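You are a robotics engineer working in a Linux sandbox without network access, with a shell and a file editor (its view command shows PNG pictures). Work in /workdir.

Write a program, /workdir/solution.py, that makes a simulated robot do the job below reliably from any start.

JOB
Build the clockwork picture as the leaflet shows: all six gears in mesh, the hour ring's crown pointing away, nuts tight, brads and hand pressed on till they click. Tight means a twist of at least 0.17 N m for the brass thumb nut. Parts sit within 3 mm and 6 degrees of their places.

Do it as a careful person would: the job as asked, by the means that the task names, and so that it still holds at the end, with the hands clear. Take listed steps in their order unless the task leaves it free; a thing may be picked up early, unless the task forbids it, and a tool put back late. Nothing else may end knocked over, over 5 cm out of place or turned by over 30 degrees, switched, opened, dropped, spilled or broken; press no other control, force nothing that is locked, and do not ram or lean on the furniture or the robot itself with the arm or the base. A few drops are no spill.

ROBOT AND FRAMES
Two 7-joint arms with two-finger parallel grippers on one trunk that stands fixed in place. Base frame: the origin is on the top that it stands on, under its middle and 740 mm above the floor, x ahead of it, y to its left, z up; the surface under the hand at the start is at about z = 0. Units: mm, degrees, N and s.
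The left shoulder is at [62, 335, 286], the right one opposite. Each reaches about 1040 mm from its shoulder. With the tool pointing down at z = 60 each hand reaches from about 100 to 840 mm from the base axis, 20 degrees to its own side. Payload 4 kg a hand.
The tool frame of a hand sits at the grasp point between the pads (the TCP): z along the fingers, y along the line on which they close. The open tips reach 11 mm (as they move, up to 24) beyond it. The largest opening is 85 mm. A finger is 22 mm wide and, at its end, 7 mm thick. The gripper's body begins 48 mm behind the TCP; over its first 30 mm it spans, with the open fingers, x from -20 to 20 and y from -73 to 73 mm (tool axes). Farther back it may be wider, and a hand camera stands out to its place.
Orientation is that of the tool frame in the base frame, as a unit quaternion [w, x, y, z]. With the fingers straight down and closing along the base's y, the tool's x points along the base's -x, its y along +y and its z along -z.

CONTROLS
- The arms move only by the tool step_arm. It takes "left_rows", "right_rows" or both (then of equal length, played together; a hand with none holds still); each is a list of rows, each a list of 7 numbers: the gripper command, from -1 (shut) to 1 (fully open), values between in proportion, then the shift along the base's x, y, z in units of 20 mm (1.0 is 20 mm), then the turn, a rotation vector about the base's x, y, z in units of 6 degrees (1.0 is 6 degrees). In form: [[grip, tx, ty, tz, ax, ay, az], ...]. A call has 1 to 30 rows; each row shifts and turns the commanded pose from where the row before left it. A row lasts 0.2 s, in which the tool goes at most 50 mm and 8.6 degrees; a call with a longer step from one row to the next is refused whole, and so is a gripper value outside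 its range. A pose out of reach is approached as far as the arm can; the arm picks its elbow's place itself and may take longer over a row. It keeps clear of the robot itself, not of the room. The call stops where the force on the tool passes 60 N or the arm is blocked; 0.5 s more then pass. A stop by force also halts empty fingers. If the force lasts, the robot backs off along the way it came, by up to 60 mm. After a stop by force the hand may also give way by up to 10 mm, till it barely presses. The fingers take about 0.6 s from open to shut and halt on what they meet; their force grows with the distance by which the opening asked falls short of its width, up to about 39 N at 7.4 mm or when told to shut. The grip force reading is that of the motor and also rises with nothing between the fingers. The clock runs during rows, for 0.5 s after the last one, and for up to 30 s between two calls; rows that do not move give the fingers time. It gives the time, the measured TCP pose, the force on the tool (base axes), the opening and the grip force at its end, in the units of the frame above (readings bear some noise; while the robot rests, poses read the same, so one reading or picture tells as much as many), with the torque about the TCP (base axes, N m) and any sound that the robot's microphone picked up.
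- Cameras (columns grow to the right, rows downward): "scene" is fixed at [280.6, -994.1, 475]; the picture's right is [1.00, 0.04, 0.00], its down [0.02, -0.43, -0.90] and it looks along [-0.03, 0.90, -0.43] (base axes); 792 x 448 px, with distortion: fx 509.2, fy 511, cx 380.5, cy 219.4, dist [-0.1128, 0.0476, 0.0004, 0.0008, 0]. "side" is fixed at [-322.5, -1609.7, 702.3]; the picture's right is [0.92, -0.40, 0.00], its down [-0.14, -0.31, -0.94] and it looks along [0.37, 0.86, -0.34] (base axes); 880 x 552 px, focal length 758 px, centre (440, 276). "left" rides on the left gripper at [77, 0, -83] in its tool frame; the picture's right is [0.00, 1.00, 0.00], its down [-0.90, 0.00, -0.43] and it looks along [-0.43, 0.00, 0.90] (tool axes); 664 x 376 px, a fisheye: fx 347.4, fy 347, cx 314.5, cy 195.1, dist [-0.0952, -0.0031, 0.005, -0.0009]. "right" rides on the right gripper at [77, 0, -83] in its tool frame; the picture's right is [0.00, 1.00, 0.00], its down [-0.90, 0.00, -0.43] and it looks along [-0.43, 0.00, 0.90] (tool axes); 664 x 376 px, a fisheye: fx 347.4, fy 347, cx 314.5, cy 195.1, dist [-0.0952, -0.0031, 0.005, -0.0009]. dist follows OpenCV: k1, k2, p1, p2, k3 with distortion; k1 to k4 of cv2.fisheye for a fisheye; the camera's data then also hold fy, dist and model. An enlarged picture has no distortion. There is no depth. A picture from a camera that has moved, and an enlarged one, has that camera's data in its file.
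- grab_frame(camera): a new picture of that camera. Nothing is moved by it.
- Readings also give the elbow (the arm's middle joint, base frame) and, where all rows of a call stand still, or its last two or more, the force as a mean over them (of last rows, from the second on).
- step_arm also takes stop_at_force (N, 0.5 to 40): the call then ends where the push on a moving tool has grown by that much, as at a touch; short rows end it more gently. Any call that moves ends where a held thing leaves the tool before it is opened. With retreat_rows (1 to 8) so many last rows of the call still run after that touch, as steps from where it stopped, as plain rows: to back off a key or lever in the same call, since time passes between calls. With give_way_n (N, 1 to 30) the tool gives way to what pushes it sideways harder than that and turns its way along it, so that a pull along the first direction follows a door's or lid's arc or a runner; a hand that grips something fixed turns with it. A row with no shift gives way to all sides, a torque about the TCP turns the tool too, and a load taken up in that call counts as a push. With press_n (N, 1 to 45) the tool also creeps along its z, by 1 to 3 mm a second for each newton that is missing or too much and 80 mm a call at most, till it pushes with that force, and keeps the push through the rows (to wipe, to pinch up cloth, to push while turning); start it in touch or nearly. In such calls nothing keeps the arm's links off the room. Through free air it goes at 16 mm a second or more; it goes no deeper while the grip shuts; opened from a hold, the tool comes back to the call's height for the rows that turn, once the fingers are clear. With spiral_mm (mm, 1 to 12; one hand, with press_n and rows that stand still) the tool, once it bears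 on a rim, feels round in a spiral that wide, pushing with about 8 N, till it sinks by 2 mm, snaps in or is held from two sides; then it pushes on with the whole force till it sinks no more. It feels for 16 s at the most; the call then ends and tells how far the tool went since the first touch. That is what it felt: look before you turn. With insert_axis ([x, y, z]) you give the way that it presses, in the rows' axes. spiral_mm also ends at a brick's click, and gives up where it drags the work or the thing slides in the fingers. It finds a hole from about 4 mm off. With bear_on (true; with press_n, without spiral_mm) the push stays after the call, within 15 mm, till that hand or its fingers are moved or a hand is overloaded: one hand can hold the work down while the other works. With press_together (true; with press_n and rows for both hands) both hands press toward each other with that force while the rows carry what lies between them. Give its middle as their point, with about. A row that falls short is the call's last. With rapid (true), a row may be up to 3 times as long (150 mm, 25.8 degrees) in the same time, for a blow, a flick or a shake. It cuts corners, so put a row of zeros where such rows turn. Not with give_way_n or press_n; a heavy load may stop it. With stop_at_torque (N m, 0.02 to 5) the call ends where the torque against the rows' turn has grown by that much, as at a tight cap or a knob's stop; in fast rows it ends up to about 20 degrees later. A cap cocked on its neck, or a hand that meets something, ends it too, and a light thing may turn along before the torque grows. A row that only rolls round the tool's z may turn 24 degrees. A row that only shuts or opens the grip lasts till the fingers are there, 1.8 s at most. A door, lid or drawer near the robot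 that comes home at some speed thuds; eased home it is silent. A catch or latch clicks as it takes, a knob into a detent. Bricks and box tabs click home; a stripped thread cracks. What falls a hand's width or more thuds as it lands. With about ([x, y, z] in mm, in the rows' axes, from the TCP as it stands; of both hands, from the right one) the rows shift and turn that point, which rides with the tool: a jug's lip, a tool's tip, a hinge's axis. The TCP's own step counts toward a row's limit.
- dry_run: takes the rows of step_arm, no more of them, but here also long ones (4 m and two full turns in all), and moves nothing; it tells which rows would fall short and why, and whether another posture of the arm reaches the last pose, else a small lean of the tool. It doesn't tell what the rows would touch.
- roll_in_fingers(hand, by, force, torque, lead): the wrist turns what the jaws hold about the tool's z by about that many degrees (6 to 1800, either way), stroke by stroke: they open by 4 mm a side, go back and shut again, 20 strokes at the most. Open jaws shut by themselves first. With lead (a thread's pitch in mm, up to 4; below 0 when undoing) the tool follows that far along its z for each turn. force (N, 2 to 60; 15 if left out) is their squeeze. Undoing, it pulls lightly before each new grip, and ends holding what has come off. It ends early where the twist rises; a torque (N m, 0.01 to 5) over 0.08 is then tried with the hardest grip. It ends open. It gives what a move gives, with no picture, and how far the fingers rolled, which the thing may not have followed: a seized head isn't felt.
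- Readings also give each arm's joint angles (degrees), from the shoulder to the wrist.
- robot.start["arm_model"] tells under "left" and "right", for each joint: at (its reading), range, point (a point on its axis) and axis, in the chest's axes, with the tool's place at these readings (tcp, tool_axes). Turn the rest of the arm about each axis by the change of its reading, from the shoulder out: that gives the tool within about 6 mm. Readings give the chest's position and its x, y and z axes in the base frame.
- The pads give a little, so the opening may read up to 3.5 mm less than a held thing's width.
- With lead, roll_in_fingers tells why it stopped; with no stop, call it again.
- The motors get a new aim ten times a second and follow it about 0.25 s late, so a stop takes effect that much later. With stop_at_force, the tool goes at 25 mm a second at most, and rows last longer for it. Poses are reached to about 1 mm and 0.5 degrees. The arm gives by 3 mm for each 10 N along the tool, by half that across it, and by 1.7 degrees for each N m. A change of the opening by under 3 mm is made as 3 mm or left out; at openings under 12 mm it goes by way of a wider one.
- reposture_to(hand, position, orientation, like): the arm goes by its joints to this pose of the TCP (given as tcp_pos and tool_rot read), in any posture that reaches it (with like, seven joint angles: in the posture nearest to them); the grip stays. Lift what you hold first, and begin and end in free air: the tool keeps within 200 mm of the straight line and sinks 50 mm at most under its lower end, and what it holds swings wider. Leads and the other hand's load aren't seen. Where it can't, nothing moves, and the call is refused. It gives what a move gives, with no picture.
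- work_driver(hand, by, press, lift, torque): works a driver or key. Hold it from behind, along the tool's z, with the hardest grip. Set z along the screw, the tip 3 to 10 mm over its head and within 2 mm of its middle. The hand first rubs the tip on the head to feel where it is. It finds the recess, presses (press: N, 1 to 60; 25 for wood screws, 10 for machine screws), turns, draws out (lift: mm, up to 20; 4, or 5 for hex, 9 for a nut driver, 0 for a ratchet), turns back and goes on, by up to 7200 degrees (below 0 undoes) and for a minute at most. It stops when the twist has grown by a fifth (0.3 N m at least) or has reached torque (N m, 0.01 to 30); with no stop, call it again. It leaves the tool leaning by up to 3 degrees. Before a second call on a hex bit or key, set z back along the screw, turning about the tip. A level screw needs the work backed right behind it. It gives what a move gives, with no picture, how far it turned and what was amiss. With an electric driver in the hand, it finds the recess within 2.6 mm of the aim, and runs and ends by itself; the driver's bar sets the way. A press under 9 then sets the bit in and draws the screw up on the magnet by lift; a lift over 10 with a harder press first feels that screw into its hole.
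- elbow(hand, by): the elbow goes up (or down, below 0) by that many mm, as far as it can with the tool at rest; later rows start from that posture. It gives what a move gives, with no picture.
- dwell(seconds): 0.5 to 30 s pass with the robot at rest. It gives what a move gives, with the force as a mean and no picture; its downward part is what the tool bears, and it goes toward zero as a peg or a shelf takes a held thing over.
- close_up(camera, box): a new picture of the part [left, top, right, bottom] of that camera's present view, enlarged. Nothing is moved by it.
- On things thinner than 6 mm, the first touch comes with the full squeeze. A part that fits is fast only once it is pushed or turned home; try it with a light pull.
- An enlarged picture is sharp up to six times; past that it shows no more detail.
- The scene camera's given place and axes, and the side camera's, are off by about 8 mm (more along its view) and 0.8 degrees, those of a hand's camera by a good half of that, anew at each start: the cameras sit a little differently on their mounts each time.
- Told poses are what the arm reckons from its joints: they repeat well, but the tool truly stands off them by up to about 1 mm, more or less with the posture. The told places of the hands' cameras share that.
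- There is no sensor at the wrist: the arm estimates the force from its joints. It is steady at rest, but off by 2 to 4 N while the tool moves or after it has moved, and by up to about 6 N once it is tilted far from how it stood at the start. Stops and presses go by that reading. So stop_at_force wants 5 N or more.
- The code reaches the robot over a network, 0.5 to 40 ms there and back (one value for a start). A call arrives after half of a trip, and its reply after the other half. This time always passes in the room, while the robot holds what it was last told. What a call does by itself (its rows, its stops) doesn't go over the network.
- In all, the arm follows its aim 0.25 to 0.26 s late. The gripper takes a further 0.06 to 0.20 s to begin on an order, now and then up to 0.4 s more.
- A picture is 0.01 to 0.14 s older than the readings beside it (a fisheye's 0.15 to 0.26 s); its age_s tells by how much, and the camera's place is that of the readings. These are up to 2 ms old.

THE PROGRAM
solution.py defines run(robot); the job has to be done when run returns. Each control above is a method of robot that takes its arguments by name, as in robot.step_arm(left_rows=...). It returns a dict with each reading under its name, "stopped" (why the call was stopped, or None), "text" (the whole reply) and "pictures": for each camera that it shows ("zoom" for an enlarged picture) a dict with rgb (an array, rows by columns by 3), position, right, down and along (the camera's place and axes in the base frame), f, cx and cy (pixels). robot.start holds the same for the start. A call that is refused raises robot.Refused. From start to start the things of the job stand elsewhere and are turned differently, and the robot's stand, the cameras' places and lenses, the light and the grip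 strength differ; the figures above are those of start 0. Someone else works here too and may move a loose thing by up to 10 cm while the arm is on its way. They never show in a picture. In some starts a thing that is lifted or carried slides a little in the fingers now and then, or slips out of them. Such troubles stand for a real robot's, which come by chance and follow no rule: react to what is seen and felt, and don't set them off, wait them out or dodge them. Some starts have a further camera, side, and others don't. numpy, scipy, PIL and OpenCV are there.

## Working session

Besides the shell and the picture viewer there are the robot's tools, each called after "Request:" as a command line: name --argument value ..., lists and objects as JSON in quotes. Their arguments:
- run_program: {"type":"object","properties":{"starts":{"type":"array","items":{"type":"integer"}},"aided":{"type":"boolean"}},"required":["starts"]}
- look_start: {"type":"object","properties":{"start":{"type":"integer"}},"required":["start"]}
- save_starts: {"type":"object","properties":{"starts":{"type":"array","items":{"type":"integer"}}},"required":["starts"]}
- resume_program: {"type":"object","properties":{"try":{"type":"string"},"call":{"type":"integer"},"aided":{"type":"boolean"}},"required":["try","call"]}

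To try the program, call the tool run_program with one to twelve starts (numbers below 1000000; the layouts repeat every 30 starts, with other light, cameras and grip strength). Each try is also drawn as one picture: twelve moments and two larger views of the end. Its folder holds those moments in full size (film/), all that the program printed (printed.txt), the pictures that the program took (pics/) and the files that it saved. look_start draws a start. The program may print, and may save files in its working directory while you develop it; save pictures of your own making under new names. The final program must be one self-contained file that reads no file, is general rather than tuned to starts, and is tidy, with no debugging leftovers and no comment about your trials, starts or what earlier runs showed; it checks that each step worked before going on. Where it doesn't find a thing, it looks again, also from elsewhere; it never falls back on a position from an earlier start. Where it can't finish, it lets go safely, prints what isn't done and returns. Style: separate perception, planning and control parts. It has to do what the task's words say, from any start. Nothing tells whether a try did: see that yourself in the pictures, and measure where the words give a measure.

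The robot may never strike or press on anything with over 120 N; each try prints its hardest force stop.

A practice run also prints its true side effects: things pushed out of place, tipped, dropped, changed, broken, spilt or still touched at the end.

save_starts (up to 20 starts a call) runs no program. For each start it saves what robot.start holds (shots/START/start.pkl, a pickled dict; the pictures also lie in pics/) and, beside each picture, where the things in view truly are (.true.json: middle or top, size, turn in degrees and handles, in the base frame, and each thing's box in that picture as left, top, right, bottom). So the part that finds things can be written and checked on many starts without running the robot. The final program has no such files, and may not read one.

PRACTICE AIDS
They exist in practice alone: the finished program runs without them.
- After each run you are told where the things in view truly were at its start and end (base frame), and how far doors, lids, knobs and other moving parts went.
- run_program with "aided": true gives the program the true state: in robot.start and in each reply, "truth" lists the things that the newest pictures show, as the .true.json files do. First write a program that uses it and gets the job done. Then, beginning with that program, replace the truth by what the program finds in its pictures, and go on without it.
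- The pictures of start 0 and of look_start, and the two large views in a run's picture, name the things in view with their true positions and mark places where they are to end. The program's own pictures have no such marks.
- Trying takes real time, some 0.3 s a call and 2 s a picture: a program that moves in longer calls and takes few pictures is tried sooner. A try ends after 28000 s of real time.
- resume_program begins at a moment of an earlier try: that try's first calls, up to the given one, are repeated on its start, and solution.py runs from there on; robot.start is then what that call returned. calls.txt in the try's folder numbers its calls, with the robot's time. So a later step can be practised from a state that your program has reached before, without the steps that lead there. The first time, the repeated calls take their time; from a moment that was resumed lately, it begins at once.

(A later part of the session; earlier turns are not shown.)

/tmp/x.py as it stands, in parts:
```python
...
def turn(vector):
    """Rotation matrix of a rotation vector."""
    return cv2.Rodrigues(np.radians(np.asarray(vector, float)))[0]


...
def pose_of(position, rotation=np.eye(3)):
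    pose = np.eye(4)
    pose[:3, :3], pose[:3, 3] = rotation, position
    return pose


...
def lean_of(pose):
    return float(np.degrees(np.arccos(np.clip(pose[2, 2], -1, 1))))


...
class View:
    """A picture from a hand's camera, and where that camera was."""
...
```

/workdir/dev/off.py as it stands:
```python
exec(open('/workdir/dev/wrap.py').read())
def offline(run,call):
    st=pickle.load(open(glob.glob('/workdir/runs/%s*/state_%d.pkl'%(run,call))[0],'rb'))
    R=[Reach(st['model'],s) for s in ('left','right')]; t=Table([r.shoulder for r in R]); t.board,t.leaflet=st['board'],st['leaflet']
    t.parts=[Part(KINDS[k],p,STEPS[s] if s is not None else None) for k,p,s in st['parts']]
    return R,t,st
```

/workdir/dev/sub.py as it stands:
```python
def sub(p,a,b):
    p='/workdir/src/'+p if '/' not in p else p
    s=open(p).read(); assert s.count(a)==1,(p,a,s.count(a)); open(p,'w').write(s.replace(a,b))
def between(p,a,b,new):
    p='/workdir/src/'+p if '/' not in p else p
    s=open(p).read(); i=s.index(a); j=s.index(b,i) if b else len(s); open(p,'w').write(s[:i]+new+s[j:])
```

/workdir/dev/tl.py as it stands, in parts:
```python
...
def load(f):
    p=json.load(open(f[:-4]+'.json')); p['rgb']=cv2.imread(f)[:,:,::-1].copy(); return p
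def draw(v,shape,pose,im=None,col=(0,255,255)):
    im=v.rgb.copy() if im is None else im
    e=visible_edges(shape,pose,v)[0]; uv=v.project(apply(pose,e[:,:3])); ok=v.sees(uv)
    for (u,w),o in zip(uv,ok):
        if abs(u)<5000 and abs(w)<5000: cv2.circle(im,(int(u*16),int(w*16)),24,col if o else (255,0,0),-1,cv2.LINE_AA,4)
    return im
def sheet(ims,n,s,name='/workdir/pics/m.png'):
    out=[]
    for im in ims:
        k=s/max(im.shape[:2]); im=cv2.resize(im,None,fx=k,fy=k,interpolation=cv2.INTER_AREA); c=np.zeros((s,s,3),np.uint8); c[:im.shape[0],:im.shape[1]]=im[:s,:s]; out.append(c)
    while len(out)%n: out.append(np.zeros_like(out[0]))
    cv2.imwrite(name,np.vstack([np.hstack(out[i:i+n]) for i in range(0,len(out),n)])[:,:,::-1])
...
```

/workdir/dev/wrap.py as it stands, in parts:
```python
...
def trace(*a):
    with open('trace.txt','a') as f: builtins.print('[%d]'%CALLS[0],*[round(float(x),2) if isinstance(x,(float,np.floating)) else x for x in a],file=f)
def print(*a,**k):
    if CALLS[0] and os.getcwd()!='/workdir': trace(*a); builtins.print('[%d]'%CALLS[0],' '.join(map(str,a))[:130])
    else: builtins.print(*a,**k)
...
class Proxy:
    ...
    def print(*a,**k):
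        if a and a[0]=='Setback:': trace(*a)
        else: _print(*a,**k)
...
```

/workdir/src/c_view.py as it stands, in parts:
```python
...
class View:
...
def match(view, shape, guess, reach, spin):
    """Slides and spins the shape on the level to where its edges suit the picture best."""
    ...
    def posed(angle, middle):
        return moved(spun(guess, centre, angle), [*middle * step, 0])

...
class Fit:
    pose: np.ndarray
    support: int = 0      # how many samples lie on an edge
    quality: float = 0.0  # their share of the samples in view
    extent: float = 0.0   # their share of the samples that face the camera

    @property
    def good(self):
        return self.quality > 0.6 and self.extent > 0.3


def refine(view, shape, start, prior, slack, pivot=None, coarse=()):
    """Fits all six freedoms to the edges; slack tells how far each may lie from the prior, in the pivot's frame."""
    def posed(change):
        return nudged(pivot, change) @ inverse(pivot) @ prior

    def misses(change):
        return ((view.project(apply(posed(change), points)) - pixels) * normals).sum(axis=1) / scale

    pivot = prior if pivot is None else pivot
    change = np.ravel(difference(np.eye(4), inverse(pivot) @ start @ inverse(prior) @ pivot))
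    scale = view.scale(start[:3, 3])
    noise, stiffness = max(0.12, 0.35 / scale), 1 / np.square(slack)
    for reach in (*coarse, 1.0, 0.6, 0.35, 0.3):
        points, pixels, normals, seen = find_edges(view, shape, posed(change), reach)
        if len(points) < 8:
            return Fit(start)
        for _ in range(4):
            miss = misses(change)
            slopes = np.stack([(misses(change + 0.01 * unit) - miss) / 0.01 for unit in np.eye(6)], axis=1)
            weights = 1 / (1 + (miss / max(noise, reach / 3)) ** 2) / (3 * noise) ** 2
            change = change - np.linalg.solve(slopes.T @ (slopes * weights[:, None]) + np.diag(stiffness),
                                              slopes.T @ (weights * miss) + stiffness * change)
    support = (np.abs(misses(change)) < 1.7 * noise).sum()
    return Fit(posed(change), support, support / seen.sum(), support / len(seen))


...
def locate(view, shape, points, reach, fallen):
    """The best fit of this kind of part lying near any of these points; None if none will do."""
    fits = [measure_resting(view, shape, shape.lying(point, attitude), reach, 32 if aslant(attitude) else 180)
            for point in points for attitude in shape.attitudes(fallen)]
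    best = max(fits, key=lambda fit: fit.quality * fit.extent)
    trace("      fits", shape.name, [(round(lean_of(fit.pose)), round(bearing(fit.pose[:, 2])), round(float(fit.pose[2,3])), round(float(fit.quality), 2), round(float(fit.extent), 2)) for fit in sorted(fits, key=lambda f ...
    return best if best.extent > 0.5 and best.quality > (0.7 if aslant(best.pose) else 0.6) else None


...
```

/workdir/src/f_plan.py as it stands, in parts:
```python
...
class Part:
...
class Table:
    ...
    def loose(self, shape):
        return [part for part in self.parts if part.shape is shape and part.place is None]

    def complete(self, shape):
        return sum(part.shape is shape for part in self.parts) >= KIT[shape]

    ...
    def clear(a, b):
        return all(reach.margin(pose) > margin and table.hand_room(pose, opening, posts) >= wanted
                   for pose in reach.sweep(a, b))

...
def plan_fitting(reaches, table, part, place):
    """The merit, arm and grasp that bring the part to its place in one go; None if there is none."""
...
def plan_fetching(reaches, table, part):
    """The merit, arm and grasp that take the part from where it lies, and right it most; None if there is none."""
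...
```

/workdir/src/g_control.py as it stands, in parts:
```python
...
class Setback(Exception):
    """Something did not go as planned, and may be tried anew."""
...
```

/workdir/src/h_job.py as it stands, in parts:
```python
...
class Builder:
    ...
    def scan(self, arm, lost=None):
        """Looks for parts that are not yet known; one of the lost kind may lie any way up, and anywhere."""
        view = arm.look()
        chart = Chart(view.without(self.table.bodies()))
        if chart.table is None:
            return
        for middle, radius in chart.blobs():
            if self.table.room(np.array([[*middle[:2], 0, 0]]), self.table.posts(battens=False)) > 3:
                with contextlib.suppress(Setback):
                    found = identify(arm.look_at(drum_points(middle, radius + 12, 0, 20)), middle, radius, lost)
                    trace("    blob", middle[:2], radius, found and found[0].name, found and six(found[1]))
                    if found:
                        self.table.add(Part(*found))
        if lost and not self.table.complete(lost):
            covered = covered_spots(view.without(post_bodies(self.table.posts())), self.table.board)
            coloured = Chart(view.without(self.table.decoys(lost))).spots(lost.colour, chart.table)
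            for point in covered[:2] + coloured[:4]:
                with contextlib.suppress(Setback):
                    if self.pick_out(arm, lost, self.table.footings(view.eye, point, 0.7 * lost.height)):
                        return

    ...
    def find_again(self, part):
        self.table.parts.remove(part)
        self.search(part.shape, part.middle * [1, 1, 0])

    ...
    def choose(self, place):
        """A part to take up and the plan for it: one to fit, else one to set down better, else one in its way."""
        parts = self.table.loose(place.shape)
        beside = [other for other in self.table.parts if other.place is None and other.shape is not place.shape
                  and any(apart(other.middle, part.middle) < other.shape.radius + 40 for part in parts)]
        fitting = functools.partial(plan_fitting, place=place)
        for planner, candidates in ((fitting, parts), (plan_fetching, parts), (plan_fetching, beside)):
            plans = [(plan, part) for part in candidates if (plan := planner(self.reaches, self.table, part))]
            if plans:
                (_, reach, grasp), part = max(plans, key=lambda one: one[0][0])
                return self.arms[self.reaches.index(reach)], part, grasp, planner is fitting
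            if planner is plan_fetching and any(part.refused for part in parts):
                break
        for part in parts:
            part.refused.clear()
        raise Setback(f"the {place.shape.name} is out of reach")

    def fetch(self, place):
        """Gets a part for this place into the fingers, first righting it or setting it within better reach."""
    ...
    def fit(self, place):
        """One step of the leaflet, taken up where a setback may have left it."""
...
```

Request:
run_program --starts '[130,131,132,133,134,136,138,139,122,128]' --aided true

```text
start 130: the program ran to its end; ended at 1253 s after 473 calls; force stops 0; side effects: none; picture: runs/045_start130/film.png
truly, at the start (base frame, mm): largest brass gear middle [541.0, 382.0, 14.0], turned 171.0 degrees; large pewter gear middle [157.0, -350.0, 7.0], turned 171.0 degrees; smallest copper gear middle [448.0, 456.0, 7.0], turned -172.0 degrees; medium brass gear middle [108.0, -64.0, 7.0], turned -47.0 degrees; small pewter gear middle [280.0, -299.0, 7.0], turned -40.0 degrees; broad copper gear middle [342.0, -208.0, 7.0], turned 90.0 degrees; copper spacer middle [378.0, 252.0, 7.0], turned 111.0 degrees; copper spacer middle [129.0, 174.0, 7.0], turned -58.0 degrees; hour ring middle [263.0, 304.0, 12.0], turned 1.0 degrees; enamel brad middle [399.0, -403.0, 6.0], turned -37.0 degrees; enamel brad middle [453.0, -344.0, 6.0], turned 173.0 degrees; enamel brad middle [428.0, -229.0, 6.0], turned 152.0 degrees; enamel brad middle [161.0, -269.0, 6.0], turned 55.0 degrees; enamel brad middle [150.0, 111.0, 6.0], turned -79.0 degrees; brass thumb nut middle [182.0, 24.0, 7.0], turned 67.0 degrees; brass thumb nut middle [122.0, 227.0, 7.0], turned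 123.0 degrees
truly, at the end (base frame, mm): largest brass gear middle [315.0, 72.0, 34.0], turned 90.0 degrees; large pewter gear middle [327.0, 15.0, 27.0], turned 85.0 degrees; smallest copper gear middle [292.0, -10.0, 27.0], turned 141.0 degrees; medium brass gear middle [282.0, -45.0, 27.0], turned -88.0 degrees; small pewter gear middle [320.0, -58.0, 27.0], turned 79.0 degrees; broad copper gear middle [347.0, -91.0, 27.0], turned 108.0 degrees; copper spacer middle [368.0, 72.0, 25.0], turned 25.0 degrees; copper spacer middle [262.0, 72.0, 25.0], turned -100.0 degrees; hour ring middle [321.0, 72.0, 34.0], turned -90.0 degrees; enamel brad middle [327.0, 15.0, 40.0], turned -74.0 degrees; enamel brad middle [282.0, -45.0, 40.0], turned -30.0 degrees; enamel brad middle [292.0, -10.0, 40.0], turned -75.0 degrees; enamel brad middle [347.0, -91.0, 40.0], turned 15.0 degrees; enamel brad middle [320.0, -58.0, 40.0], turned -45.0 degrees; brass thumb nut middle [367.0, 72.0, 44.0], turned 1.0 degrees; brass thumb nut middle [261.0, 72.0, 44.0], turned -163.0 degrees
[473] DONE 17

start 131: the program ran to its end; ended at 1514 s after 565 calls; force stops 0; side effects: none; picture: runs/045_start131/film.png
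truly, at the start (base frame, mm): largest brass gear middle [159.0, 420.0, 14.0], turned -161.0 degrees; large pewter gear middle [258.0, -240.0, 7.0], turned -116.0 degrees; smallest copper gear middle [159.0, 279.0, 7.0], turned 6.0 degrees; medium brass gear middle [157.0, -44.0, 7.0], turned 88.0 degrees; small pewter gear middle [395.0, -361.0, 7.0], turned -139.0 degrees; broad copper gear middle [151.0, -151.0, 7.0], turned 125.0 degrees; copper spacer middle [375.0, -163.0, 7.0], turned 158.0 degrees; copper spacer middle [138.0, 95.0, 7.0], turned -40.0 degrees; hour ring middle [265.0, 302.0, 12.0], turned 0.0 degrees; enamel brad middle [598.0, -338.0, 6.0], turned -94.0 degrees; enamel brad middle [229.0, -342.0, 6.0], turned 46.0 degrees; enamel brad middle [424.0, -266.0, 6.0], turned 113.0 degrees; enamel brad middle [244.0, -409.0, 6.0], turned -142.0 degrees; enamel brad middle [255.0, 172.0, 6.0], turned -45.0 degrees; brass thumb nut middle [370.0, 376.0, 7.0], turned -87.0 degrees; brass thumb nut middle [480.0, 429.0, 7.0], turned -100.0 degrees
truly, at the end (base frame, mm): largest brass gear middle [315.0, 72.0, 34.0], turned 78.0 degrees; large pewter gear middle [327.0, 15.0, 27.0], turned -2.0 degrees; smallest copper gear middle [292.0, -9.0, 27.0], turned 44.0 degrees; medium brass gear middle [283.0, -45.0, 27.0], turned -173.0 degrees; small pewter gear middle [320.0, -57.0, 27.0], turned -2.0 degrees; broad copper gear middle [346.0, -91.0, 27.0], turned -123.0 degrees; copper spacer middle [367.0, 73.0, 25.0], turned -123.0 degrees; copper spacer middle [262.0, 72.0, 25.0], turned -49.0 degrees; hour ring middle [322.0, 72.0, 34.0], turned -90.0 degrees; enamel brad middle [282.0, -45.0, 40.0], turned 75.0 degrees; enamel brad middle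 [320.0, -57.0, 40.0], turned 151.0 degrees; enamel brad middle [327.0, 16.0, 40.0], turned 165.0 degrees; enamel brad middle [347.0, -91.0, 40.0], turned -165.0 degrees; enamel brad middle [292.0, -9.0, 40.0], turned 61.0 degrees; brass thumb nut middle [262.0, 72.0, 44.0], turned -105.0 degrees; brass thumb nut middle [368.0, 72.0, 44.0], turned 166.0 degrees
[341] Setback: the left arm did not get there: stopped in row 6 (left hand): the held thing left the tool; the commanded pose is now the
[357] Setback: the right arm did not get there: stopped in row 5 (right hand): the held thing left the tool; the commanded pose is now t
[445] Setback: the right arm did not get there: stopped in row 23 (right hand): the held thing left the tool; the commanded pose is now 
[565] DONE 17

start 132: the program ran to its end; ended at 1332 s after 485 calls; force stops 0; side effects: none; picture: runs/045_start132/film.png
truly, at the start (base frame, mm): largest brass gear middle [104.0, -104.0, 14.0], turned 8.0 degrees; large pewter gear middle [459.0, -518.0, 7.0], turned 38.0 degrees; smallest copper gear middle [41.0, 95.0, 7.0], turned 128.0 degrees; medium brass gear middle [183.0, -291.0, 7.0], turned 82.0 degrees; small pewter gear middle [422.0, -339.0, 7.0], turned -66.0 degrees; broad copper gear middle [160.0, -206.0, 7.0], turned 150.0 degrees; copper spacer middle [379.0, 101.0, 7.0], turned -71.0 degrees; copper spacer middle [137.0, -13.0, 7.0], turned 116.0 degrees; hour ring middle [265.0, 152.0, 12.0], turned 0.0 degrees; enamel brad middle [270.0, -577.0, 6.0], turned 25.0 degrees; enamel brad middle [204.0, -448.0, 6.0], turned 10.0 degrees; enamel brad middle [172.0, -374.0, 6.0], turned 57.0 degrees; enamel brad middle [419.0, -217.0, 6.0], turned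 163.0 degrees; enamel brad middle [338.0, 195.0, 6.0], turned -8.0 degrees; brass thumb nut middle [469.0, 177.0, 7.0], turned -144.0 degrees; brass thumb nut middle [381.0, 41.0, 7.0], turned 45.0 degrees
truly, at the end (base frame, mm): largest brass gear middle [315.0, -77.0, 34.0], turned 14.0 degrees; large pewter gear middle [327.0, -134.0, 27.0], turned -151.0 degrees; smallest copper gear middle [292.0, -158.0, 27.0], turned 60.0 degrees; medium brass gear middle [282.0, -194.0, 27.0], turned 47.0 degrees; small pewter gear middle [320.0, -207.0, 27.0], turned 11.0 degrees; broad copper gear middle [346.0, -241.0, 27.0], turned 159.0 degrees; copper spacer middle [262.0, -77.0, 25.0], turned 48.0 degrees; copper spacer middle [368.0, -78.0, 25.0], turned 145.0 degrees; hour ring middle [322.0, -77.0, 34.0], turned -90.0 degrees; enamel brad middle [292.0, -159.0, 40.0], turned 119.0 degrees; enamel brad middle [320.0, -207.0, 40.0], turned 120.0 degrees; enamel brad middle [346.0, -241.0, 40.0], turned 44.0 degrees; enamel brad middle [282.0, -194.0, 40.0], turned 90.0 degrees; enamel brad middle [327.0, -134.0, 40.0], turned 90.0 degrees; brass thumb nut middle [262.0, -77.0, 44.0], turned -105.0 degrees; brass thumb nut middle [368.0, -78.0, 44.0], turned 138.0 degrees
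[485] DONE 17

start 133: the program ran to its end; ended at 254 s after 128 calls; force stops 0; side effects: none; picture: runs/045_start133/film.png
truly, at the start (base frame, mm): largest brass gear middle [229.0, 30.0, 14.0], turned -13.0 degrees; large pewter gear middle [414.0, -474.0, 7.0], turned 1.0 degrees; smallest copper gear middle [451.0, 168.0, 7.0], turned 129.0 degrees; medium brass gear middle [178.0, -460.0, 7.0], turned 58.0 degrees; small pewter gear middle [305.0, -472.0, 7.0], turned -56.0 degrees; broad copper gear middle [198.0, -322.0, 7.0], turned -94.0 degrees; copper spacer middle [424.0, -144.0, 7.0], turned -151.0 degrees; copper spacer middle [327.0, 102.0, 7.0], turned 123.0 degrees; hour ring middle [216.0, 158.0, 12.0], turned 2.0 degrees; enamel brad middle [423.0, -254.0, 6.0], turned 117.0 degrees; enamel brad middle [331.0, -585.0, 6.0], turned 11.0 degrees; enamel brad middle [53.0, -542.0, 6.0], turned -179.0 degrees; enamel brad middle [48.0, -184.0, 6.0], turned 102.0 degrees; enamel brad middle [381.0, 163.0, 6.0], turned -36.0 degrees; brass thumb nut middle [133.0, -195.0, 7.0], turned -54.0 degrees; brass thumb nut middle [138.0, -37.0, 7.0], turned -118.0 degrees
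truly, at the end (base frame, mm): largest brass gear middle [131.0, 30.0, 14.0], turned -14.0 degrees; large pewter gear middle [414.0, -474.0, 7.0], turned 1.0 degrees; smallest copper gear middle [451.0, 168.0, 7.0], turned 129.0 degrees; medium brass gear middle [178.0, -460.0, 7.0], turned 58.0 degrees; small pewter gear middle [305.0, -472.0, 7.0], turned -56.0 degrees; broad copper gear middle [198.0, -322.0, 7.0], turned -94.0 degrees; copper spacer middle [424.0, -144.0, 7.0], turned -151.0 degrees; copper spacer middle [327.0, 102.0, 7.0], turned 123.0 degrees; hour ring middle [216.0, 158.0, 12.0], turned 2.0 degrees; enamel brad middle [423.0, -254.0, 6.0], turned 117.0 degrees; enamel brad middle [331.0, -585.0, 6.0], turned 11.0 degrees; enamel brad middle [53.0, -542.0, 6.0], turned -179.0 degrees; enamel brad middle [48.0, -184.0, 6.0], turned 102.0 degrees; enamel brad middle [381.0, 163.0, 6.0], turned -36.0 degrees; brass thumb nut middle [133.0, -195.0, 7.0], turned -54.0 degrees; brass thumb nut middle [138.0, -37.0, 7.0], turned -118.0 degrees
[119] Setback: the fingers missed the largest brass gear
[128] Setback: the largest brass gear was not where it had been
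[128] Setback: the largest brass gear is out of reach
[128] Setback: the largest brass gear is out of reach
[128] Setback: the largest brass gear is out of reach
[128] Setback: the largest brass gear is out of reach
[128] Setback: the largest brass gear is out of reach
[128] Setback: the largest brass gear is out of reach
[128] Setback: the largest brass gear is out of reach
[128] Setback: the largest brass gear is out of reach
[128] GAVE UP could not fit the largest brass gear

start 134: the program ran to its end; ended at 1405 s after 510 calls; force stops 0; side effects: none; picture: runs/045_start134/film.png
truly, at the start (base frame, mm): largest brass gear middle [162.0, 295.0, 14.0], turned -93.0 degrees; large pewter gear middle [167.0, -327.0, 7.0], turned 170.0 degrees; smallest copper gear middle [373.0, 135.0, 7.0], turned -113.0 degrees; medium brass gear middle [580.0, -431.0, 7.0], turned 26.0 degrees; small pewter gear middle [291.0, -426.0, 7.0], turned 172.0 degrees; broad copper gear middle [131.0, -127.0, 7.0], turned -69.0 degrees; copper spacer middle [275.0, 96.0, 7.0], turned -81.0 degrees; copper spacer middle [381.0, 229.0, 7.0], turned -150.0 degrees; hour ring middle [265.0, 202.0, 12.0], turned 0.0 degrees; enamel brad middle [429.0, -316.0, 6.0], turned -160.0 degrees; enamel brad middle [396.0, -408.0, 6.0], turned -149.0 degrees; enamel brad middle [294.0, -537.0, 6.0], turned -116.0 degrees; enamel brad middle [436.0, -167.0, 6.0], turned 178.0 degrees; enamel brad middle [444.0, 222.0, 6.0], turned 75.0 degrees; brass thumb nut middle [554.0, 190.0, 7.0], turned 74.0 degrees; brass thumb nut middle [248.0, 336.0, 7.0], turned 59.0 degrees
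truly, at the end (base frame, mm): largest brass gear middle [315.0, -28.0, 34.0], turned 45.0 degrees; large pewter gear middle [327.0, -85.0, 27.0], turned 115.0 degrees; smallest copper gear middle [292.0, -110.0, 27.0], turned -56.0 degrees; medium brass gear middle [282.0, -145.0, 27.0], turned 103.0 degrees; small pewter gear middle [320.0, -158.0, 27.0], turned -55.0 degrees; broad copper gear middle [347.0, -191.0, 27.0], turned -84.0 degrees; copper spacer middle [368.0, -28.0, 25.0], turned -31.0 degrees; copper spacer middle [262.0, -28.0, 25.0], turned -27.0 degrees; hour ring middle [322.0, -28.0, 34.0], turned -90.0 degrees; enamel brad middle [282.0, -145.0, 40.0], turned -60.0 degrees; enamel brad middle [292.0, -110.0, 40.0], turned -61.0 degrees; enamel brad middle [327.0, -85.0, 40.0], turned -30.0 degrees; enamel brad middle [347.0, -191.0, 40.0], turned 45.0 degrees; enamel brad middle [320.0, -157.0, 40.0], turned 45.0 degrees; brass thumb nut middle [368.0, -28.0, 44.0], turned 121.0 degrees; brass thumb nut middle [262.0, -28.0, 44.0], turned -76.0 degrees
[114] Setback: the fingers met something on their way down to the largest brass gear
[510] DONE 17

start 136: the program ran to its end; ended at 1208 s after 459 calls; force stops 0; side effects: none; picture: runs/045_start136/film.png
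truly, at the start (base frame, mm): largest brass gear middle [395.0, 311.0, 14.0], turned -102.0 degrees; large pewter gear middle [417.0, -209.0, 7.0], turned -176.0 degrees; smallest copper gear middle [298.0, 548.0, 7.0], turned -166.0 degrees; medium brass gear middle [149.0, -250.0, 7.0], turned -179.0 degrees; small pewter gear middle [332.0, -281.0, 7.0], turned 86.0 degrees; broad copper gear middle [211.0, -92.0, 7.0], turned 77.0 degrees; copper spacer middle [200.0, 102.0, 7.0], turned -143.0 degrees; copper spacer middle [471.0, 359.0, 7.0], turned -1.0 degrees; hour ring middle [265.0, 402.0, 12.0], turned 0.0 degrees; enamel brad middle [187.0, 5.0, 6.0], turned -115.0 degrees; enamel brad middle [392.0, -303.0, 6.0], turned -64.0 degrees; enamel brad middle [425.0, 107.0, 6.0], turned 31.0 degrees; enamel brad middle [273.0, -341.0, 6.0], turned -148.0 degrees; enamel brad middle [354.0, 429.0, 6.0], turned -84.0 degrees; brass thumb nut middle [192.0, 274.0, 7.0], turned -100.0 degrees; brass thumb nut middle [585.0, 385.0, 7.0], turned 26.0 degrees
truly, at the end (base frame, mm): largest brass gear middle [314.0, 172.0, 34.0], turned -94.0 degrees; large pewter gear middle [327.0, 116.0, 27.0], turned 170.0 degrees; smallest copper gear middle [292.0, 91.0, 27.0], turned 135.0 degrees; medium brass gear middle [282.0, 55.0, 27.0], turned 123.0 degrees; small pewter gear middle [320.0, 43.0, 27.0], turned -137.0 degrees; broad copper gear middle [347.0, 9.0, 27.0], turned -179.0 degrees; copper spacer middle [261.0, 172.0, 25.0], turned -128.0 degrees; copper spacer middle [367.0, 173.0, 25.0], turned 89.0 degrees; hour ring middle [320.0, 173.0, 34.0], turned -90.0 degrees; enamel brad middle [282.0, 55.0, 40.0], turned -60.0 degrees; enamel brad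 middle [292.0, 91.0, 40.0], turned 91.0 degrees; enamel brad middle [320.0, 43.0, 40.0], turned -15.0 degrees; enamel brad middle [347.0, 9.0, 40.0], turned -15.0 degrees; enamel brad middle [327.0, 116.0, 40.0], turned -105.0 degrees; brass thumb nut middle [261.0, 172.0, 44.0], turned -107.0 degrees; brass thumb nut middle [367.0, 172.0, 44.0], turned -44.0 degrees
[459] DONE 17

start 138: the program ran to its end; ended at 1306 s after 494 calls; force stops 0; side effects: none; picture: runs/045_start138/film.png
truly, at the start (base frame, mm): largest brass gear middle [306.0, 446.0, 14.0], turned -133.0 degrees; large pewter gear middle [398.0, -340.0, 7.0], turned -147.0 degrees; smallest copper gear middle [317.0, 188.0, 7.0], turned 179.0 degrees; medium brass gear middle [117.0, 91.0, 7.0], turned 92.0 degrees; small pewter gear middle [143.0, -80.0, 7.0], turned -18.0 degrees; broad copper gear middle [273.0, -348.0, 7.0], turned -58.0 degrees; copper spacer middle [136.0, 230.0, 7.0], turned -53.0 degrees; copper spacer middle [325.0, 361.0, 7.0], turned 106.0 degrees; hour ring middle [215.0, 302.0, 12.0], turned 0.0 degrees; enamel brad middle [384.0, 94.0, 6.0], turned -65.0 degrees; enamel brad middle [213.0, -450.0, 6.0], turned 71.0 degrees; enamel brad middle [191.0, -347.0, 6.0], turned 60.0 degrees; enamel brad middle [54.0, -181.0, 6.0], turned -170.0 degrees; enamel brad middle [144.0, 347.0, 6.0], turned -24.0 degrees; brass thumb nut middle [316.0, 302.0, 7.0], turned 52.0 degrees; brass thumb nut middle [511.0, 393.0, 7.0], turned 174.0 degrees
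truly, at the end (base frame, mm): largest brass gear middle [265.0, 72.0, 34.0], turned -118.0 degrees; large pewter gear middle [277.0, 16.0, 27.0], turned -144.0 degrees; smallest copper gear middle [242.0, -10.0, 27.0], turned 161.0 degrees; medium brass gear middle [233.0, -45.0, 27.0], turned 155.0 degrees; small pewter gear middle [271.0, -58.0, 27.0], turned -54.0 degrees; broad copper gear middle [297.0, -91.0, 27.0], turned 29.0 degrees; copper spacer middle [318.0, 73.0, 25.0], turned -38.0 degrees; copper spacer middle [212.0, 72.0, 25.0], turned 19.0 degrees; hour ring middle [272.0, 72.0, 34.0], turned -90.0 degrees; enamel brad middle [277.0, 15.0, 40.0], turned 30.0 degrees; enamel brad middle [271.0, -57.0, 40.0], turned -180.0 degrees; enamel brad middle [233.0, -45.0, 40.0], turned 45.0 degrees; enamel brad middle [242.0, -10.0, 40.0], turned -105.0 degrees; enamel brad middle [297.0, -91.0, 40.0], turned 30.0 degrees; brass thumb nut middle [212.0, 72.0, 44.0], turned -74.0 degrees; brass thumb nut middle [318.0, 72.0, 44.0], turned 152.0 degrees
[494] DONE 17

start 139: the program ran to its end; ended at 1285 s after 492 calls; force stops 0; side effects: none; picture: runs/045_start139/film.png
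truly, at the start (base frame, mm): largest brass gear middle [510.0, 191.0, 14.0], turned -61.0 degrees; large pewter gear middle [122.0, -447.0, 7.0], turned 8.0 degrees; smallest copper gear middle [420.0, 125.0, 7.0], turned 92.0 degrees; medium brass gear middle [180.0, -292.0, 7.0], turned 134.0 degrees; small pewter gear middle [415.0, -360.0, 7.0], turned -141.0 degrees; broad copper gear middle [266.0, -350.0, 7.0], turned -28.0 degrees; copper spacer middle [171.0, 34.0, 7.0], turned 173.0 degrees; copper spacer middle [260.0, 73.0, 7.0], turned -121.0 degrees; hour ring middle [265.0, 202.0, 12.0], turned 0.0 degrees; enamel brad middle [157.0, -206.0, 6.0], turned 35.0 degrees; enamel brad middle [311.0, -553.0, 6.0], turned -80.0 degrees; enamel brad middle [400.0, -536.0, 6.0], turned 77.0 degrees; enamel brad middle [327.0, -441.0, 6.0], turned 12.0 degrees; enamel brad middle [189.0, -117.0, 6.0], turned 104.0 degrees; brass thumb nut middle [587.0, 220.0, 7.0], turned 145.0 degrees; brass thumb nut middle [190.0, 206.0, 7.0], turned -12.0 degrees
truly, at the end (base frame, mm): largest brass gear middle [316.0, -27.0, 34.0], turned 3.0 degrees; large pewter gear middle [328.0, -84.0, 27.0], turned 101.0 degrees; smallest copper gear middle [293.0, -109.0, 27.0], turned 115.0 degrees; medium brass gear middle [283.0, -144.0, 27.0], turned 110.0 degrees; small pewter gear middle [321.0, -156.0, 27.0], turned -33.0 degrees; broad copper gear middle [347.0, -190.0, 27.0], turned 35.0 degrees; copper spacer middle [369.0, -27.0, 25.0], turned -143.0 degrees; copper spacer middle [263.0, -28.0, 25.0], turned -77.0 degrees; hour ring middle [323.0, -27.0, 34.0], turned -90.0 degrees; enamel brad middle [321.0, -156.0, 40.0], turned 45.0 degrees; enamel brad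 middle [328.0, -84.0, 40.0], turned 120.0 degrees; enamel brad middle [292.0, -108.0, 40.0], turned -90.0 degrees; enamel brad middle [347.0, -190.0, 40.0], turned 45.0 degrees; enamel brad middle [283.0, -144.0, 40.0], turned 60.0 degrees; brass thumb nut middle [369.0, -27.0, 44.0], turned 91.0 degrees; brass thumb nut middle [263.0, -27.0, 44.0], turned -151.0 degrees
[114] Setback: the fingers missed the largest brass gear
[126] Setback: the largest brass gear was not where it had been
[492] DONE 17

start 122: the program ran to its end; ended at 1385 s after 537 calls; force stops 0; side effects: none; picture: runs/045_start122/film.png
truly, at the start (base frame, mm): largest brass gear middle [315.0, 161.0, 14.0], turned -93.0 degrees; large pewter gear middle [63.0, -510.0, 7.0], turned 103.0 degrees; smallest copper gear middle [491.0, 229.0, 7.0], turned 167.0 degrees; medium brass gear middle [125.0, -12.0, 7.0], turned -110.0 degrees; small pewter gear middle [302.0, -362.0, 7.0], turned -75.0 degrees; broad copper gear middle [393.0, -456.0, 7.0], turned 180.0 degrees; copper spacer middle [189.0, 74.0, 7.0], turned -156.0 degrees; copper spacer middle [73.0, 101.0, 7.0], turned -109.0 degrees; hour ring middle [215.0, 202.0, 12.0], turned 0.0 degrees; enamel brad middle [158.0, -133.0, 6.0], turned -118.0 degrees; enamel brad middle [201.0, -429.0, 6.0], turned 125.0 degrees; enamel brad middle [182.0, -270.0, 6.0], turned 54.0 degrees; enamel brad middle [224.0, -388.0, 6.0], turned 157.0 degrees; enamel brad middle [218.0, 323.0, 6.0], turned 105.0 degrees; brass thumb nut middle [305.0, 269.0, 7.0], turned 99.0 degrees; brass thumb nut middle [421.0, 300.0, 7.0], turned -98.0 degrees
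truly, at the end (base frame, mm): largest brass gear middle [266.0, -29.0, 34.0], turned -105.0 degrees; large pewter gear middle [278.0, -85.0, 27.0], turned -138.0 degrees; smallest copper gear middle [243.0, -110.0, 27.0], turned -31.0 degrees; medium brass gear middle [233.0, -146.0, 27.0], turned -171.0 degrees; small pewter gear middle [271.0, -158.0, 27.0], turned 26.0 degrees; broad copper gear middle [298.0, -191.0, 27.0], turned -54.0 degrees; copper spacer middle [318.0, -29.0, 25.0], turned -111.0 degrees; copper spacer middle [213.0, -29.0, 25.0], turned -136.0 degrees; hour ring middle [272.0, -29.0, 34.0], turned -90.0 degrees; enamel brad middle [233.0, -145.0, 40.0], turned -15.0 degrees; enamel brad middle [298.0, -191.0, 40.0], turned -135.0 degrees; enamel brad middle [278.0, -85.0, 40.0], turned 0.0 degrees; enamel brad middle [271.0, -158.0, 40.0], turned -105.0 degrees; enamel brad middle [243.0, -110.0, 40.0], turned 179.0 degrees; brass thumb nut middle [213.0, -29.0, 44.0], turned 164.0 degrees; brass thumb nut middle [319.0, -28.0, 44.0], turned -133.0 degrees
[127] Setback: the left arm did not get there: stopped in row 4 (left hand): the held thing left the tool; the commanded pose is now the
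[537] DONE 17

start 128: the program ran to its end; ended at 1334 s after 515 calls; force stops 0; side effects: none; picture: runs/045_start128/film.png
truly, at the start (base frame, mm): largest brass gear middle [461.0, 197.0, 14.0], turned 169.0 degrees; large pewter gear middle [79.0, -475.0, 7.0], turned 39.0 degrees; smallest copper gear middle [375.0, 76.0, 7.0], turned 8.0 degrees; medium brass gear middle [66.0, -174.0, 7.0], turned -175.0 degrees; small pewter gear middle [492.0, -380.0, 7.0], turned 39.0 degrees; broad copper gear middle [145.0, -181.0, 7.0], turned -174.0 degrees; copper spacer middle [463.0, -125.0, 7.0], turned 30.0 degrees; copper spacer middle [299.0, 94.0, 7.0], turned 91.0 degrees; hour ring middle [265.0, 202.0, 12.0], turned 0.0 degrees; enamel brad middle [393.0, -469.0, 6.0], turned -142.0 degrees; enamel brad middle [310.0, -380.0, 6.0], turned 11.0 degrees; enamel brad middle [279.0, -321.0, 6.0], turned 143.0 degrees; enamel brad middle [460.0, -544.0, 6.0], turned 89.0 degrees; enamel brad middle [437.0, 7.0, 6.0], turned -100.0 degrees; brass thumb nut middle [382.0, 214.0, 7.0], turned 58.0 degrees; brass thumb nut middle [161.0, 101.0, 7.0], turned -53.0 degrees
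truly, at the end (base frame, mm): largest brass gear middle [316.0, -27.0, 34.0], turned -137.0 degrees; large pewter gear middle [328.0, -84.0, 27.0], turned 156.0 degrees; smallest copper gear middle [293.0, -109.0, 27.0], turned 14.0 degrees; medium brass gear middle [283.0, -144.0, 27.0], turned -126.0 degrees; small pewter gear middle [321.0, -157.0, 27.0], turned -176.0 degrees; broad copper gear middle [347.0, -190.0, 27.0], turned -61.0 degrees; copper spacer middle [263.0, -27.0, 25.0], turned -102.0 degrees; copper spacer middle [369.0, -27.0, 25.0], turned 59.0 degrees; hour ring middle [323.0, -27.0, 34.0], turned -90.0 degrees; enamel brad middle [328.0, -84.0, 40.0], turned -75.0 degrees; enamel brad middle [347.0, -190.0, 40.0], turned 180.0 degrees; enamel brad middle [321.0, -156.0, 40.0], turned -90.0 degrees; enamel brad middle [292.0, -108.0, 40.0], turned -90.0 degrees; enamel brad middle [283.0, -144.0, 40.0], turned -30.0 degrees; brass thumb nut middle [369.0, -27.0, 44.0], turned 118.0 degrees; brass thumb nut middle [263.0, -27.0, 44.0], turned -106.0 degrees
[134] Setback: the right arm did not get there: stopped in row 4 (right hand): the held thing left the tool; the commanded pose is now t
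[190] Setback: the left arm did not get there: stopped in row 5 (left hand): the held thing left the tool; the commanded pose is now the
[277] Setback: the fingers missed the enamel brad
[284] Setback: the enamel brad was not where it had been
[515] DONE 17
```

```bash
cd /workdir && grep -v "MISS" runs/045_start133/trace.txt | cut -c1-200 | tail -42 | head -30; cat > dev/t19.py <<'E'
exec(open('/workdir/dev/off.py').read())
R,t,st=offline('045_start133',128)
g=t.loose(GEARS[0])[0]; print(six(g.pose),g.fallen,g.raised,six(t.board),six(t.leaflet))
for p in t.parts: print(p.shape.name,six(p.pose))
print(plan_fitting(R,t,g,STEPS[0]),plan_fetching(R,t,g))
E
python dev/t19.py
```

```text
[102]     blob [613. 414.] 12.04 None None
[106]     blob [618. 418.] 14.56 None None
[107]     blob [477.  51.] 11.05 None None
[108]     blob [725. 120.] 24.19 None None
[109]     blob [705.73  43.91] 37.78 None None
[112]     blob [113. 300.] 12.21 None None
[113]     blob [35. 40.] 26.4 None None
[113] found 17 [ 462.21 -169.97    0.      0.      0.      2.  ]
[113] == step 0 largest brass gear t 213.3
[115]   lies largest brass gear left [228.97  30.29  -0.16   0.02   0.07   5.28] 0.81 0.81 [-60.33 345.45  56.11  44.9    0.09]
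[117]     feel [ 0.18 -0.58  0.26] [0.8, -2.1, 0.8] None
[118]   opening 0.0 [ 0.18 -0.58  0.26]
[119] Setback: the fingers missed the largest brass gear
[119] == setback t 226.4
[122]   lies largest brass gear left [227.71  15.6   -0.16   0.01   0.07  10.35] 0.03 0.03 [-60.55 344.39  56.04 -94.17  -0.06]
[125]       fits largest brass gear [(0, -6, 0, 0.81, 0.81), (175, -24, 18, 0.48, 0.48), (20, 147, 11, 0.37, 0.37), (18, -30, 11, 0.34, 0.34)]
[125]     blob [133.13  30.45] 33.23 largest brass gear [131.37  30.91  -0.05   0.     0.01   3.83]
[126]       fits largest brass gear [(142, -106, 25, 0.27, 0.26), (21, -168, 11, 0.25, 0.25), (20, 41, 11, 0.24, 0.24), (20, 89, 11, 0.23, 0.23)]
[126]     blob [191. 113.] 17.03 None None
[127]       fits largest brass gear [(39, 180, 21, 0.73, 0.5), (142, 0, 25, 0.55, 0.55), (21, 174, 11, 0.2, 0.2), (41, 151, 21, 0.19, 0.16)]
[127]     blob [ -86. -305.] 30.41 largest brass gear [ -92.91 -329.55   20.68   57.64   -3.12 -164.64]
[128]       fits largest brass gear [(142, -86, 25, 0.32, 0.22), (142, -87, 25, 0.3, 0.21), (21, 134, 11, 0.56, 0.11), (40, -37, 21, 0.32, 0.12)]
[128]     blob [646. 416.] 54.92 None None
[128] Setback: the largest brass gear was not where it had been
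[128] == setback t 240.3
[128] Setback: the largest brass gear is out of reach
[128] == setback t 240.3
[128] Setback: the largest brass gear is out of reach
[128] == setback t 240.3
[128] Setback: the largest brass gear is out of reach
[ -92.91 -329.55   20.68   57.64   -3.12 -164.64] False False [ 265.   -149.72   18.      0.      0.     -0.05] [ 462.21 -169.97    0.      0.      0.      2.  ]
brass thumb nut [138.48 -35.59   0.01  -0.01  -0.01   0.76]
brass thumb nut [ 132.13 -193.5     0.01   -0.01    0.      5.03]
enamel brad [  47.21 -181.44   -0.     -0.     -0.     10.68]
enamel brad [ 421.16 -257.04   -0.     -0.01   -0.     -4.41]
clock hand [ 303.2  -336.02    0.      0.01   -0.   -157.88]
large pewter gear [ 408.75 -476.92    0.02   -0.03   -0.02   -0.15]
broad copper gear [ 197.02 -320.37   -0.04    0.     -0.05   -5.04]
small pewter gear [ 302.47 -471.67   -0.01   -0.07   -0.01    2.97]
copper spacer [332.33 101.44  -0.01   0.     0.    -0.  ]
enamel brad [386.63 161.92  -0.01   0.02   0.    -7.37]
hour ring [221.85 152.39   8.9   -0.17  -0.04  91.38]
enamel brad [ 327.   -585.52    0.     -0.03   -0.     10.61]
medium brass gear [ 179.43 -460.17   -0.05   -0.05   -0.02    5.4 ]
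enamel brad [  53.68 -539.54   -0.      0.01    0.01   -0.16]
copper spacer [ 428.97 -147.41   -0.01    0.     -0.     -3.98]
smallest copper gear [451.29 168.18   0.     0.03  -0.03 -15.19]
largest brass gear [ -92.91 -329.55   20.68   57.64   -3.12 -164.64]
None None
```

```bash
cd /workdir && ls runs/045_start133/pics | tail -14; tail -12 runs/045_start133/calls.txt | cut -c1-200
```

```text
136_zoom.json
136_zoom.png
144_zoom.json
144_zoom.png
146_left.json
146_left.png
147_zoom.json
147_zoom.png
148_zoom.json
148_zoom.png
149_zoom.json
149_zoom.png
151_zoom.json
151_zoom.png
117 224.4 s step_arm
118 225.3 s step_arm
119 226.4 s step_arm
120 228.9 s step_arm
121 235.4 s step_arm
122 235.5 s close_up
123 240.3 s step_arm
124 240.3 s grab_frame
125 240.6 s close_up
126 244.9 s close_up
127 249.2 s close_up
128 253.8 s close_up
```

```bash
cd /workdir && cat > dev/t20.py <<'E'
exec(open('/workdir/dev/off.py').read())
R,t,st=offline('045_start133',128)
m=st['arms'][0][0]
d='/workdir/runs/045_start133/pics/'
vs=[View(load(d+f),m) for f in ('146_left.png','147_zoom.png','149_zoom.png')]
g=t.loose(GEARS[0])[0]
sheet([vs[0].rgb,vs[2].rgb,draw(vs[2],GEARS[0],g.pose)],3,500)
E
python dev/t20.py
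```

```text
(no output)
```

View /workdir/pics/m.png

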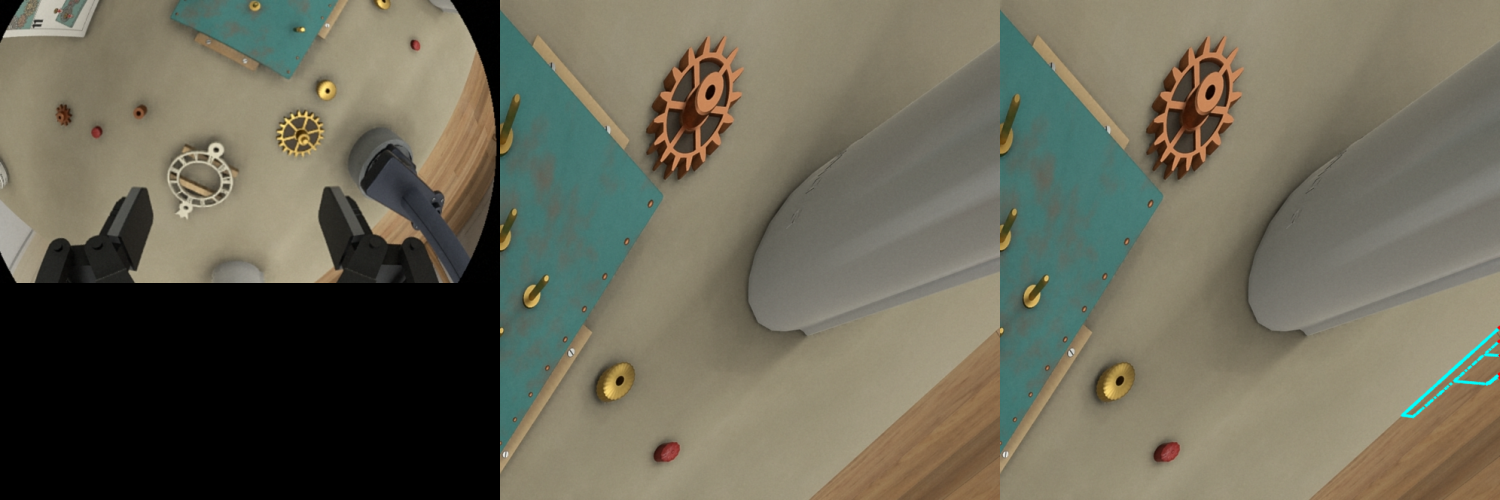

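```bash
cd /workdir && cp -r src dev/src_v045 && python - <<'E'
exec(open('dev/sub.py').read())
sub('c_view.py',"""    extent: float = 0.0   # their share of the samples that face the camera
""","""    extent: float = 0.0   # their share of the samples that face the camera
    variety: float = 0.0  # from 0 if their edges all run one way to 1 if they run all ways alike
""")
sub('c_view.py',"""    support = (np.abs(misses(change)) < 1.7 * noise).sum()
    return Fit(posed(change), support, support / seen.sum(), support / len(seen))
""","""    normals = normals[np.abs(misses(change)) < 1.7 * noise]
    support = len(normals)
    variety = 2 * np.linalg.eigvalsh(normals.T @ normals)[0] / max(support, 1)
    return Fit(posed(change), support, support / seen.sum(), support / len(seen), variety)
""")
E
cat > dev/t21.py <<'E'
exec(open('/workdir/dev/off.py').read())
import re
# variety of every blob that was identified, over several runs
for run in sys.argv[1:]:
  for d in sorted(glob.glob('/workdir/runs/%s*'%run)):
    sts=sorted(glob.glob(d+'/state_*.pkl'))
    if not sts: continue
    st=pickle.load(open(sts[0],'rb'))
    calls=[l.split() for l in open(d+'/calls.txt')]
    zc=[int(c[0]) for c in calls if c and c[-1]=='close_up']
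    zf=sorted(glob.glob(d+'/pics/*_zoom.png'),key=lambda f:int(f.split('/')[-1].split('_')[0]))
    if len(zc)!=len(zf): print(d,'mismatch',len(zc),len(zf)); continue
    Z=dict(zip(zc,zf)); out=[]
    for l in open(d+'/trace.txt'):
        m=re.match(r'\[(\d+)\]\s+blob \[(.*?)\] (\S+) (\D+?) \[(.*)\]',l)
        if not m: continue
        s=np.array(m[5].split(),float); shape=[k for k in KIT if k.name==m[4]][0]; P=pose_of(s[:3],turn(s[3:]))
        pic=load(Z[int(m[1])])
        f=max((refine(View(pic,a[0]),shape,P,P,(2,2,.4,1,1,5)) for a in st['arms']),key=lambda f:f.extent)
        out.append((round(f.variety,2),round(f.quality,2),round(f.extent,2),round(lean_of(P)),shape.name[-9:],int(m[1])))
    print(d[-12:],sorted(out)[:3],[o for o in out if o[3]>10])
E
python dev/t21.py 045 2>&1 | sed 's/np.float64//g'
```

```text
045_start122 [((0.59), (0.75), 0.75, 0, 'lock hand', 40), ((0.65), (0.91), 0.79, 0, 'hour ring', 50), ((0.71), (0.8), 0.8, 0, 'rass gear', 49)] []
045_start128 [((0.54), (0.8), 0.8, 0, 'lock hand', 38), ((0.65), (0.96), 0.96, 0, 'hour ring', 47), ((0.71), (0.75), 0.75, 0, 'wter gear', 40)] []
045_start130 [((0.66), (0.79), 0.79, 0, 'lock hand', 50), ((0.67), (0.64), 0.64, 0, 'pper gear', 88), ((0.71), (0.63), 0.63, 0, 'rass gear', 92)] []
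045_start131 [((0.54), (0.84), 0.84, 0, 'lock hand', 37), ((0.65), (0.88), 0.88, 0, 'amel brad', 45), ((0.71), (0.66), 0.66, 0, 'thumb nut', 81)] [((0.98), (0.98), 0.98, 180, 'amel brad', 345), ((0.98), (0.98), 0.98, 180, 'amel brad', 361)]
045_start132 [((0.67), (0.88), 0.88, 0, 'lock hand', 52), ((0.67), (0.96), 0.96, 0, 'hour ring', 47), ((0.71), (0.78), 0.78, 0, 'wter gear', 40)] []
045_start133 [((0.02), (0.73), 0.51, 39, 'rass gear', 127), ((0.54), (0.73), 0.73, 0, 'lock hand', 44), ((0.65), (0.88), 0.88, 0, 'hour ring', 54)] [((0.02), (0.73), 0.51, 39, 'rass gear', 127)]
045_start134 [((0.62), (0.79), 0.79, 0, 'lock hand', 37), ((0.67), (0.64), 0.64, 0, 'rass gear', 46), ((0.67), (0.9), 0.9, 0, 'hour ring', 50)] []
045_start136 [((0.67), (0.81), 0.81, 0, 'thumb nut', 82), ((0.76), (0.83), 0.83, 0, 'amel brad', 42), ((0.76), (0.86), 0.85, 0, 'pper gear', 86)] []
045_start138 [((0.7), (0.86), 0.86, 0, 'pper gear', 47), ((0.74), (0.89), 0.87, 0, 'wter gear', 39), ((0.75), (0.83), 0.83, 0, 'thumb nut', 86)] []
045_start139 [((0.0), (0.96), 0.92, 41, 'hour ring', 56), ((0.55), (0.79), 0.79, 0, 'lock hand', 41), ((0.65), (0.93), 0.93, 0, 'hour ring', 52)] [((0.0), (0.96), 0.92, 41, 'hour ring', 56)]
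```

```bash
cd /workdir && python - <<'E'
exec(open('dev/sub.py').read())
sub('c_view.py',"""    best = max(fits, key=lambda fit: fit.quality * fit.extent)
    trace(""","""    best = max([Fit(None)] + [fit for fit in fits if fit.variety > 0.25], key=lambda fit: fit.quality * fit.extent)
    trace(""")
sub('h_job.py',"""                    if found:
                        self.table.add(Part(*found))
        if lost and not self.table.complete(lost):
            covered""","""                    if found:
                        self.table.add(Part(*found))
            if lost and self.table.complete(lost):
                return
        if lost:
            covered""")
sub('h_job.py',"""        for part in parts:
            part.refused.clear()
        raise Setback(f"the {place.shape.name} is out of reach")
""","""        for part in parts:
            part.refused.clear()
        self.find_again(parts[0])
        raise Setback(f"the {place.shape.name} is out of reach")
""")
E
grep -n "def scan" -A26 src/h_job.py
```

```text
140:    def scan(self, arm, lost=None):
141-        """Looks for parts that are not yet known; one of the lost kind may lie any way up, and anywhere."""
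142-        view = arm.look()
143-        chart = Chart(view.without(self.table.bodies()))
144-        if chart.table is None:
145-            return
146-        for middle, radius in chart.blobs():
147-            if self.table.room(np.array([[*middle[:2], 0, 0]]), self.table.posts(battens=False)) > 3:
148-                with contextlib.suppress(Setback):
149-                    found = identify(arm.look_at(drum_points(middle, radius + 12, 0, 20)), middle, radius, lost)
150-                    trace("    blob", middle[:2], radius, found and found[0].name, found and six(found[1]))
151-                    if found:
152-                        self.table.add(Part(*found))
153-            if lost and self.table.complete(lost):
154-                return
155-        if lost:
156-            covered = covered_spots(view.without(post_bodies(self.table.posts())), self.table.board)
157-            coloured = Chart(view.without(self.table.decoys(lost))).spots(lost.colour, chart.table)
158-            for point in covered[:2] + coloured[:4]:
159-                with contextlib.suppress(Setback):
160-                    if self.pick_out(arm, lost, self.table.footings(view.eye, point, 0.7 * lost.height)):
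161-                        return
162-
163-    def pick_out(self, arm, shape, points):
164-        """Looks for a part that lies at one of these points among other things; returns whether it is there."""
165-        if not points:
166-            return False
```

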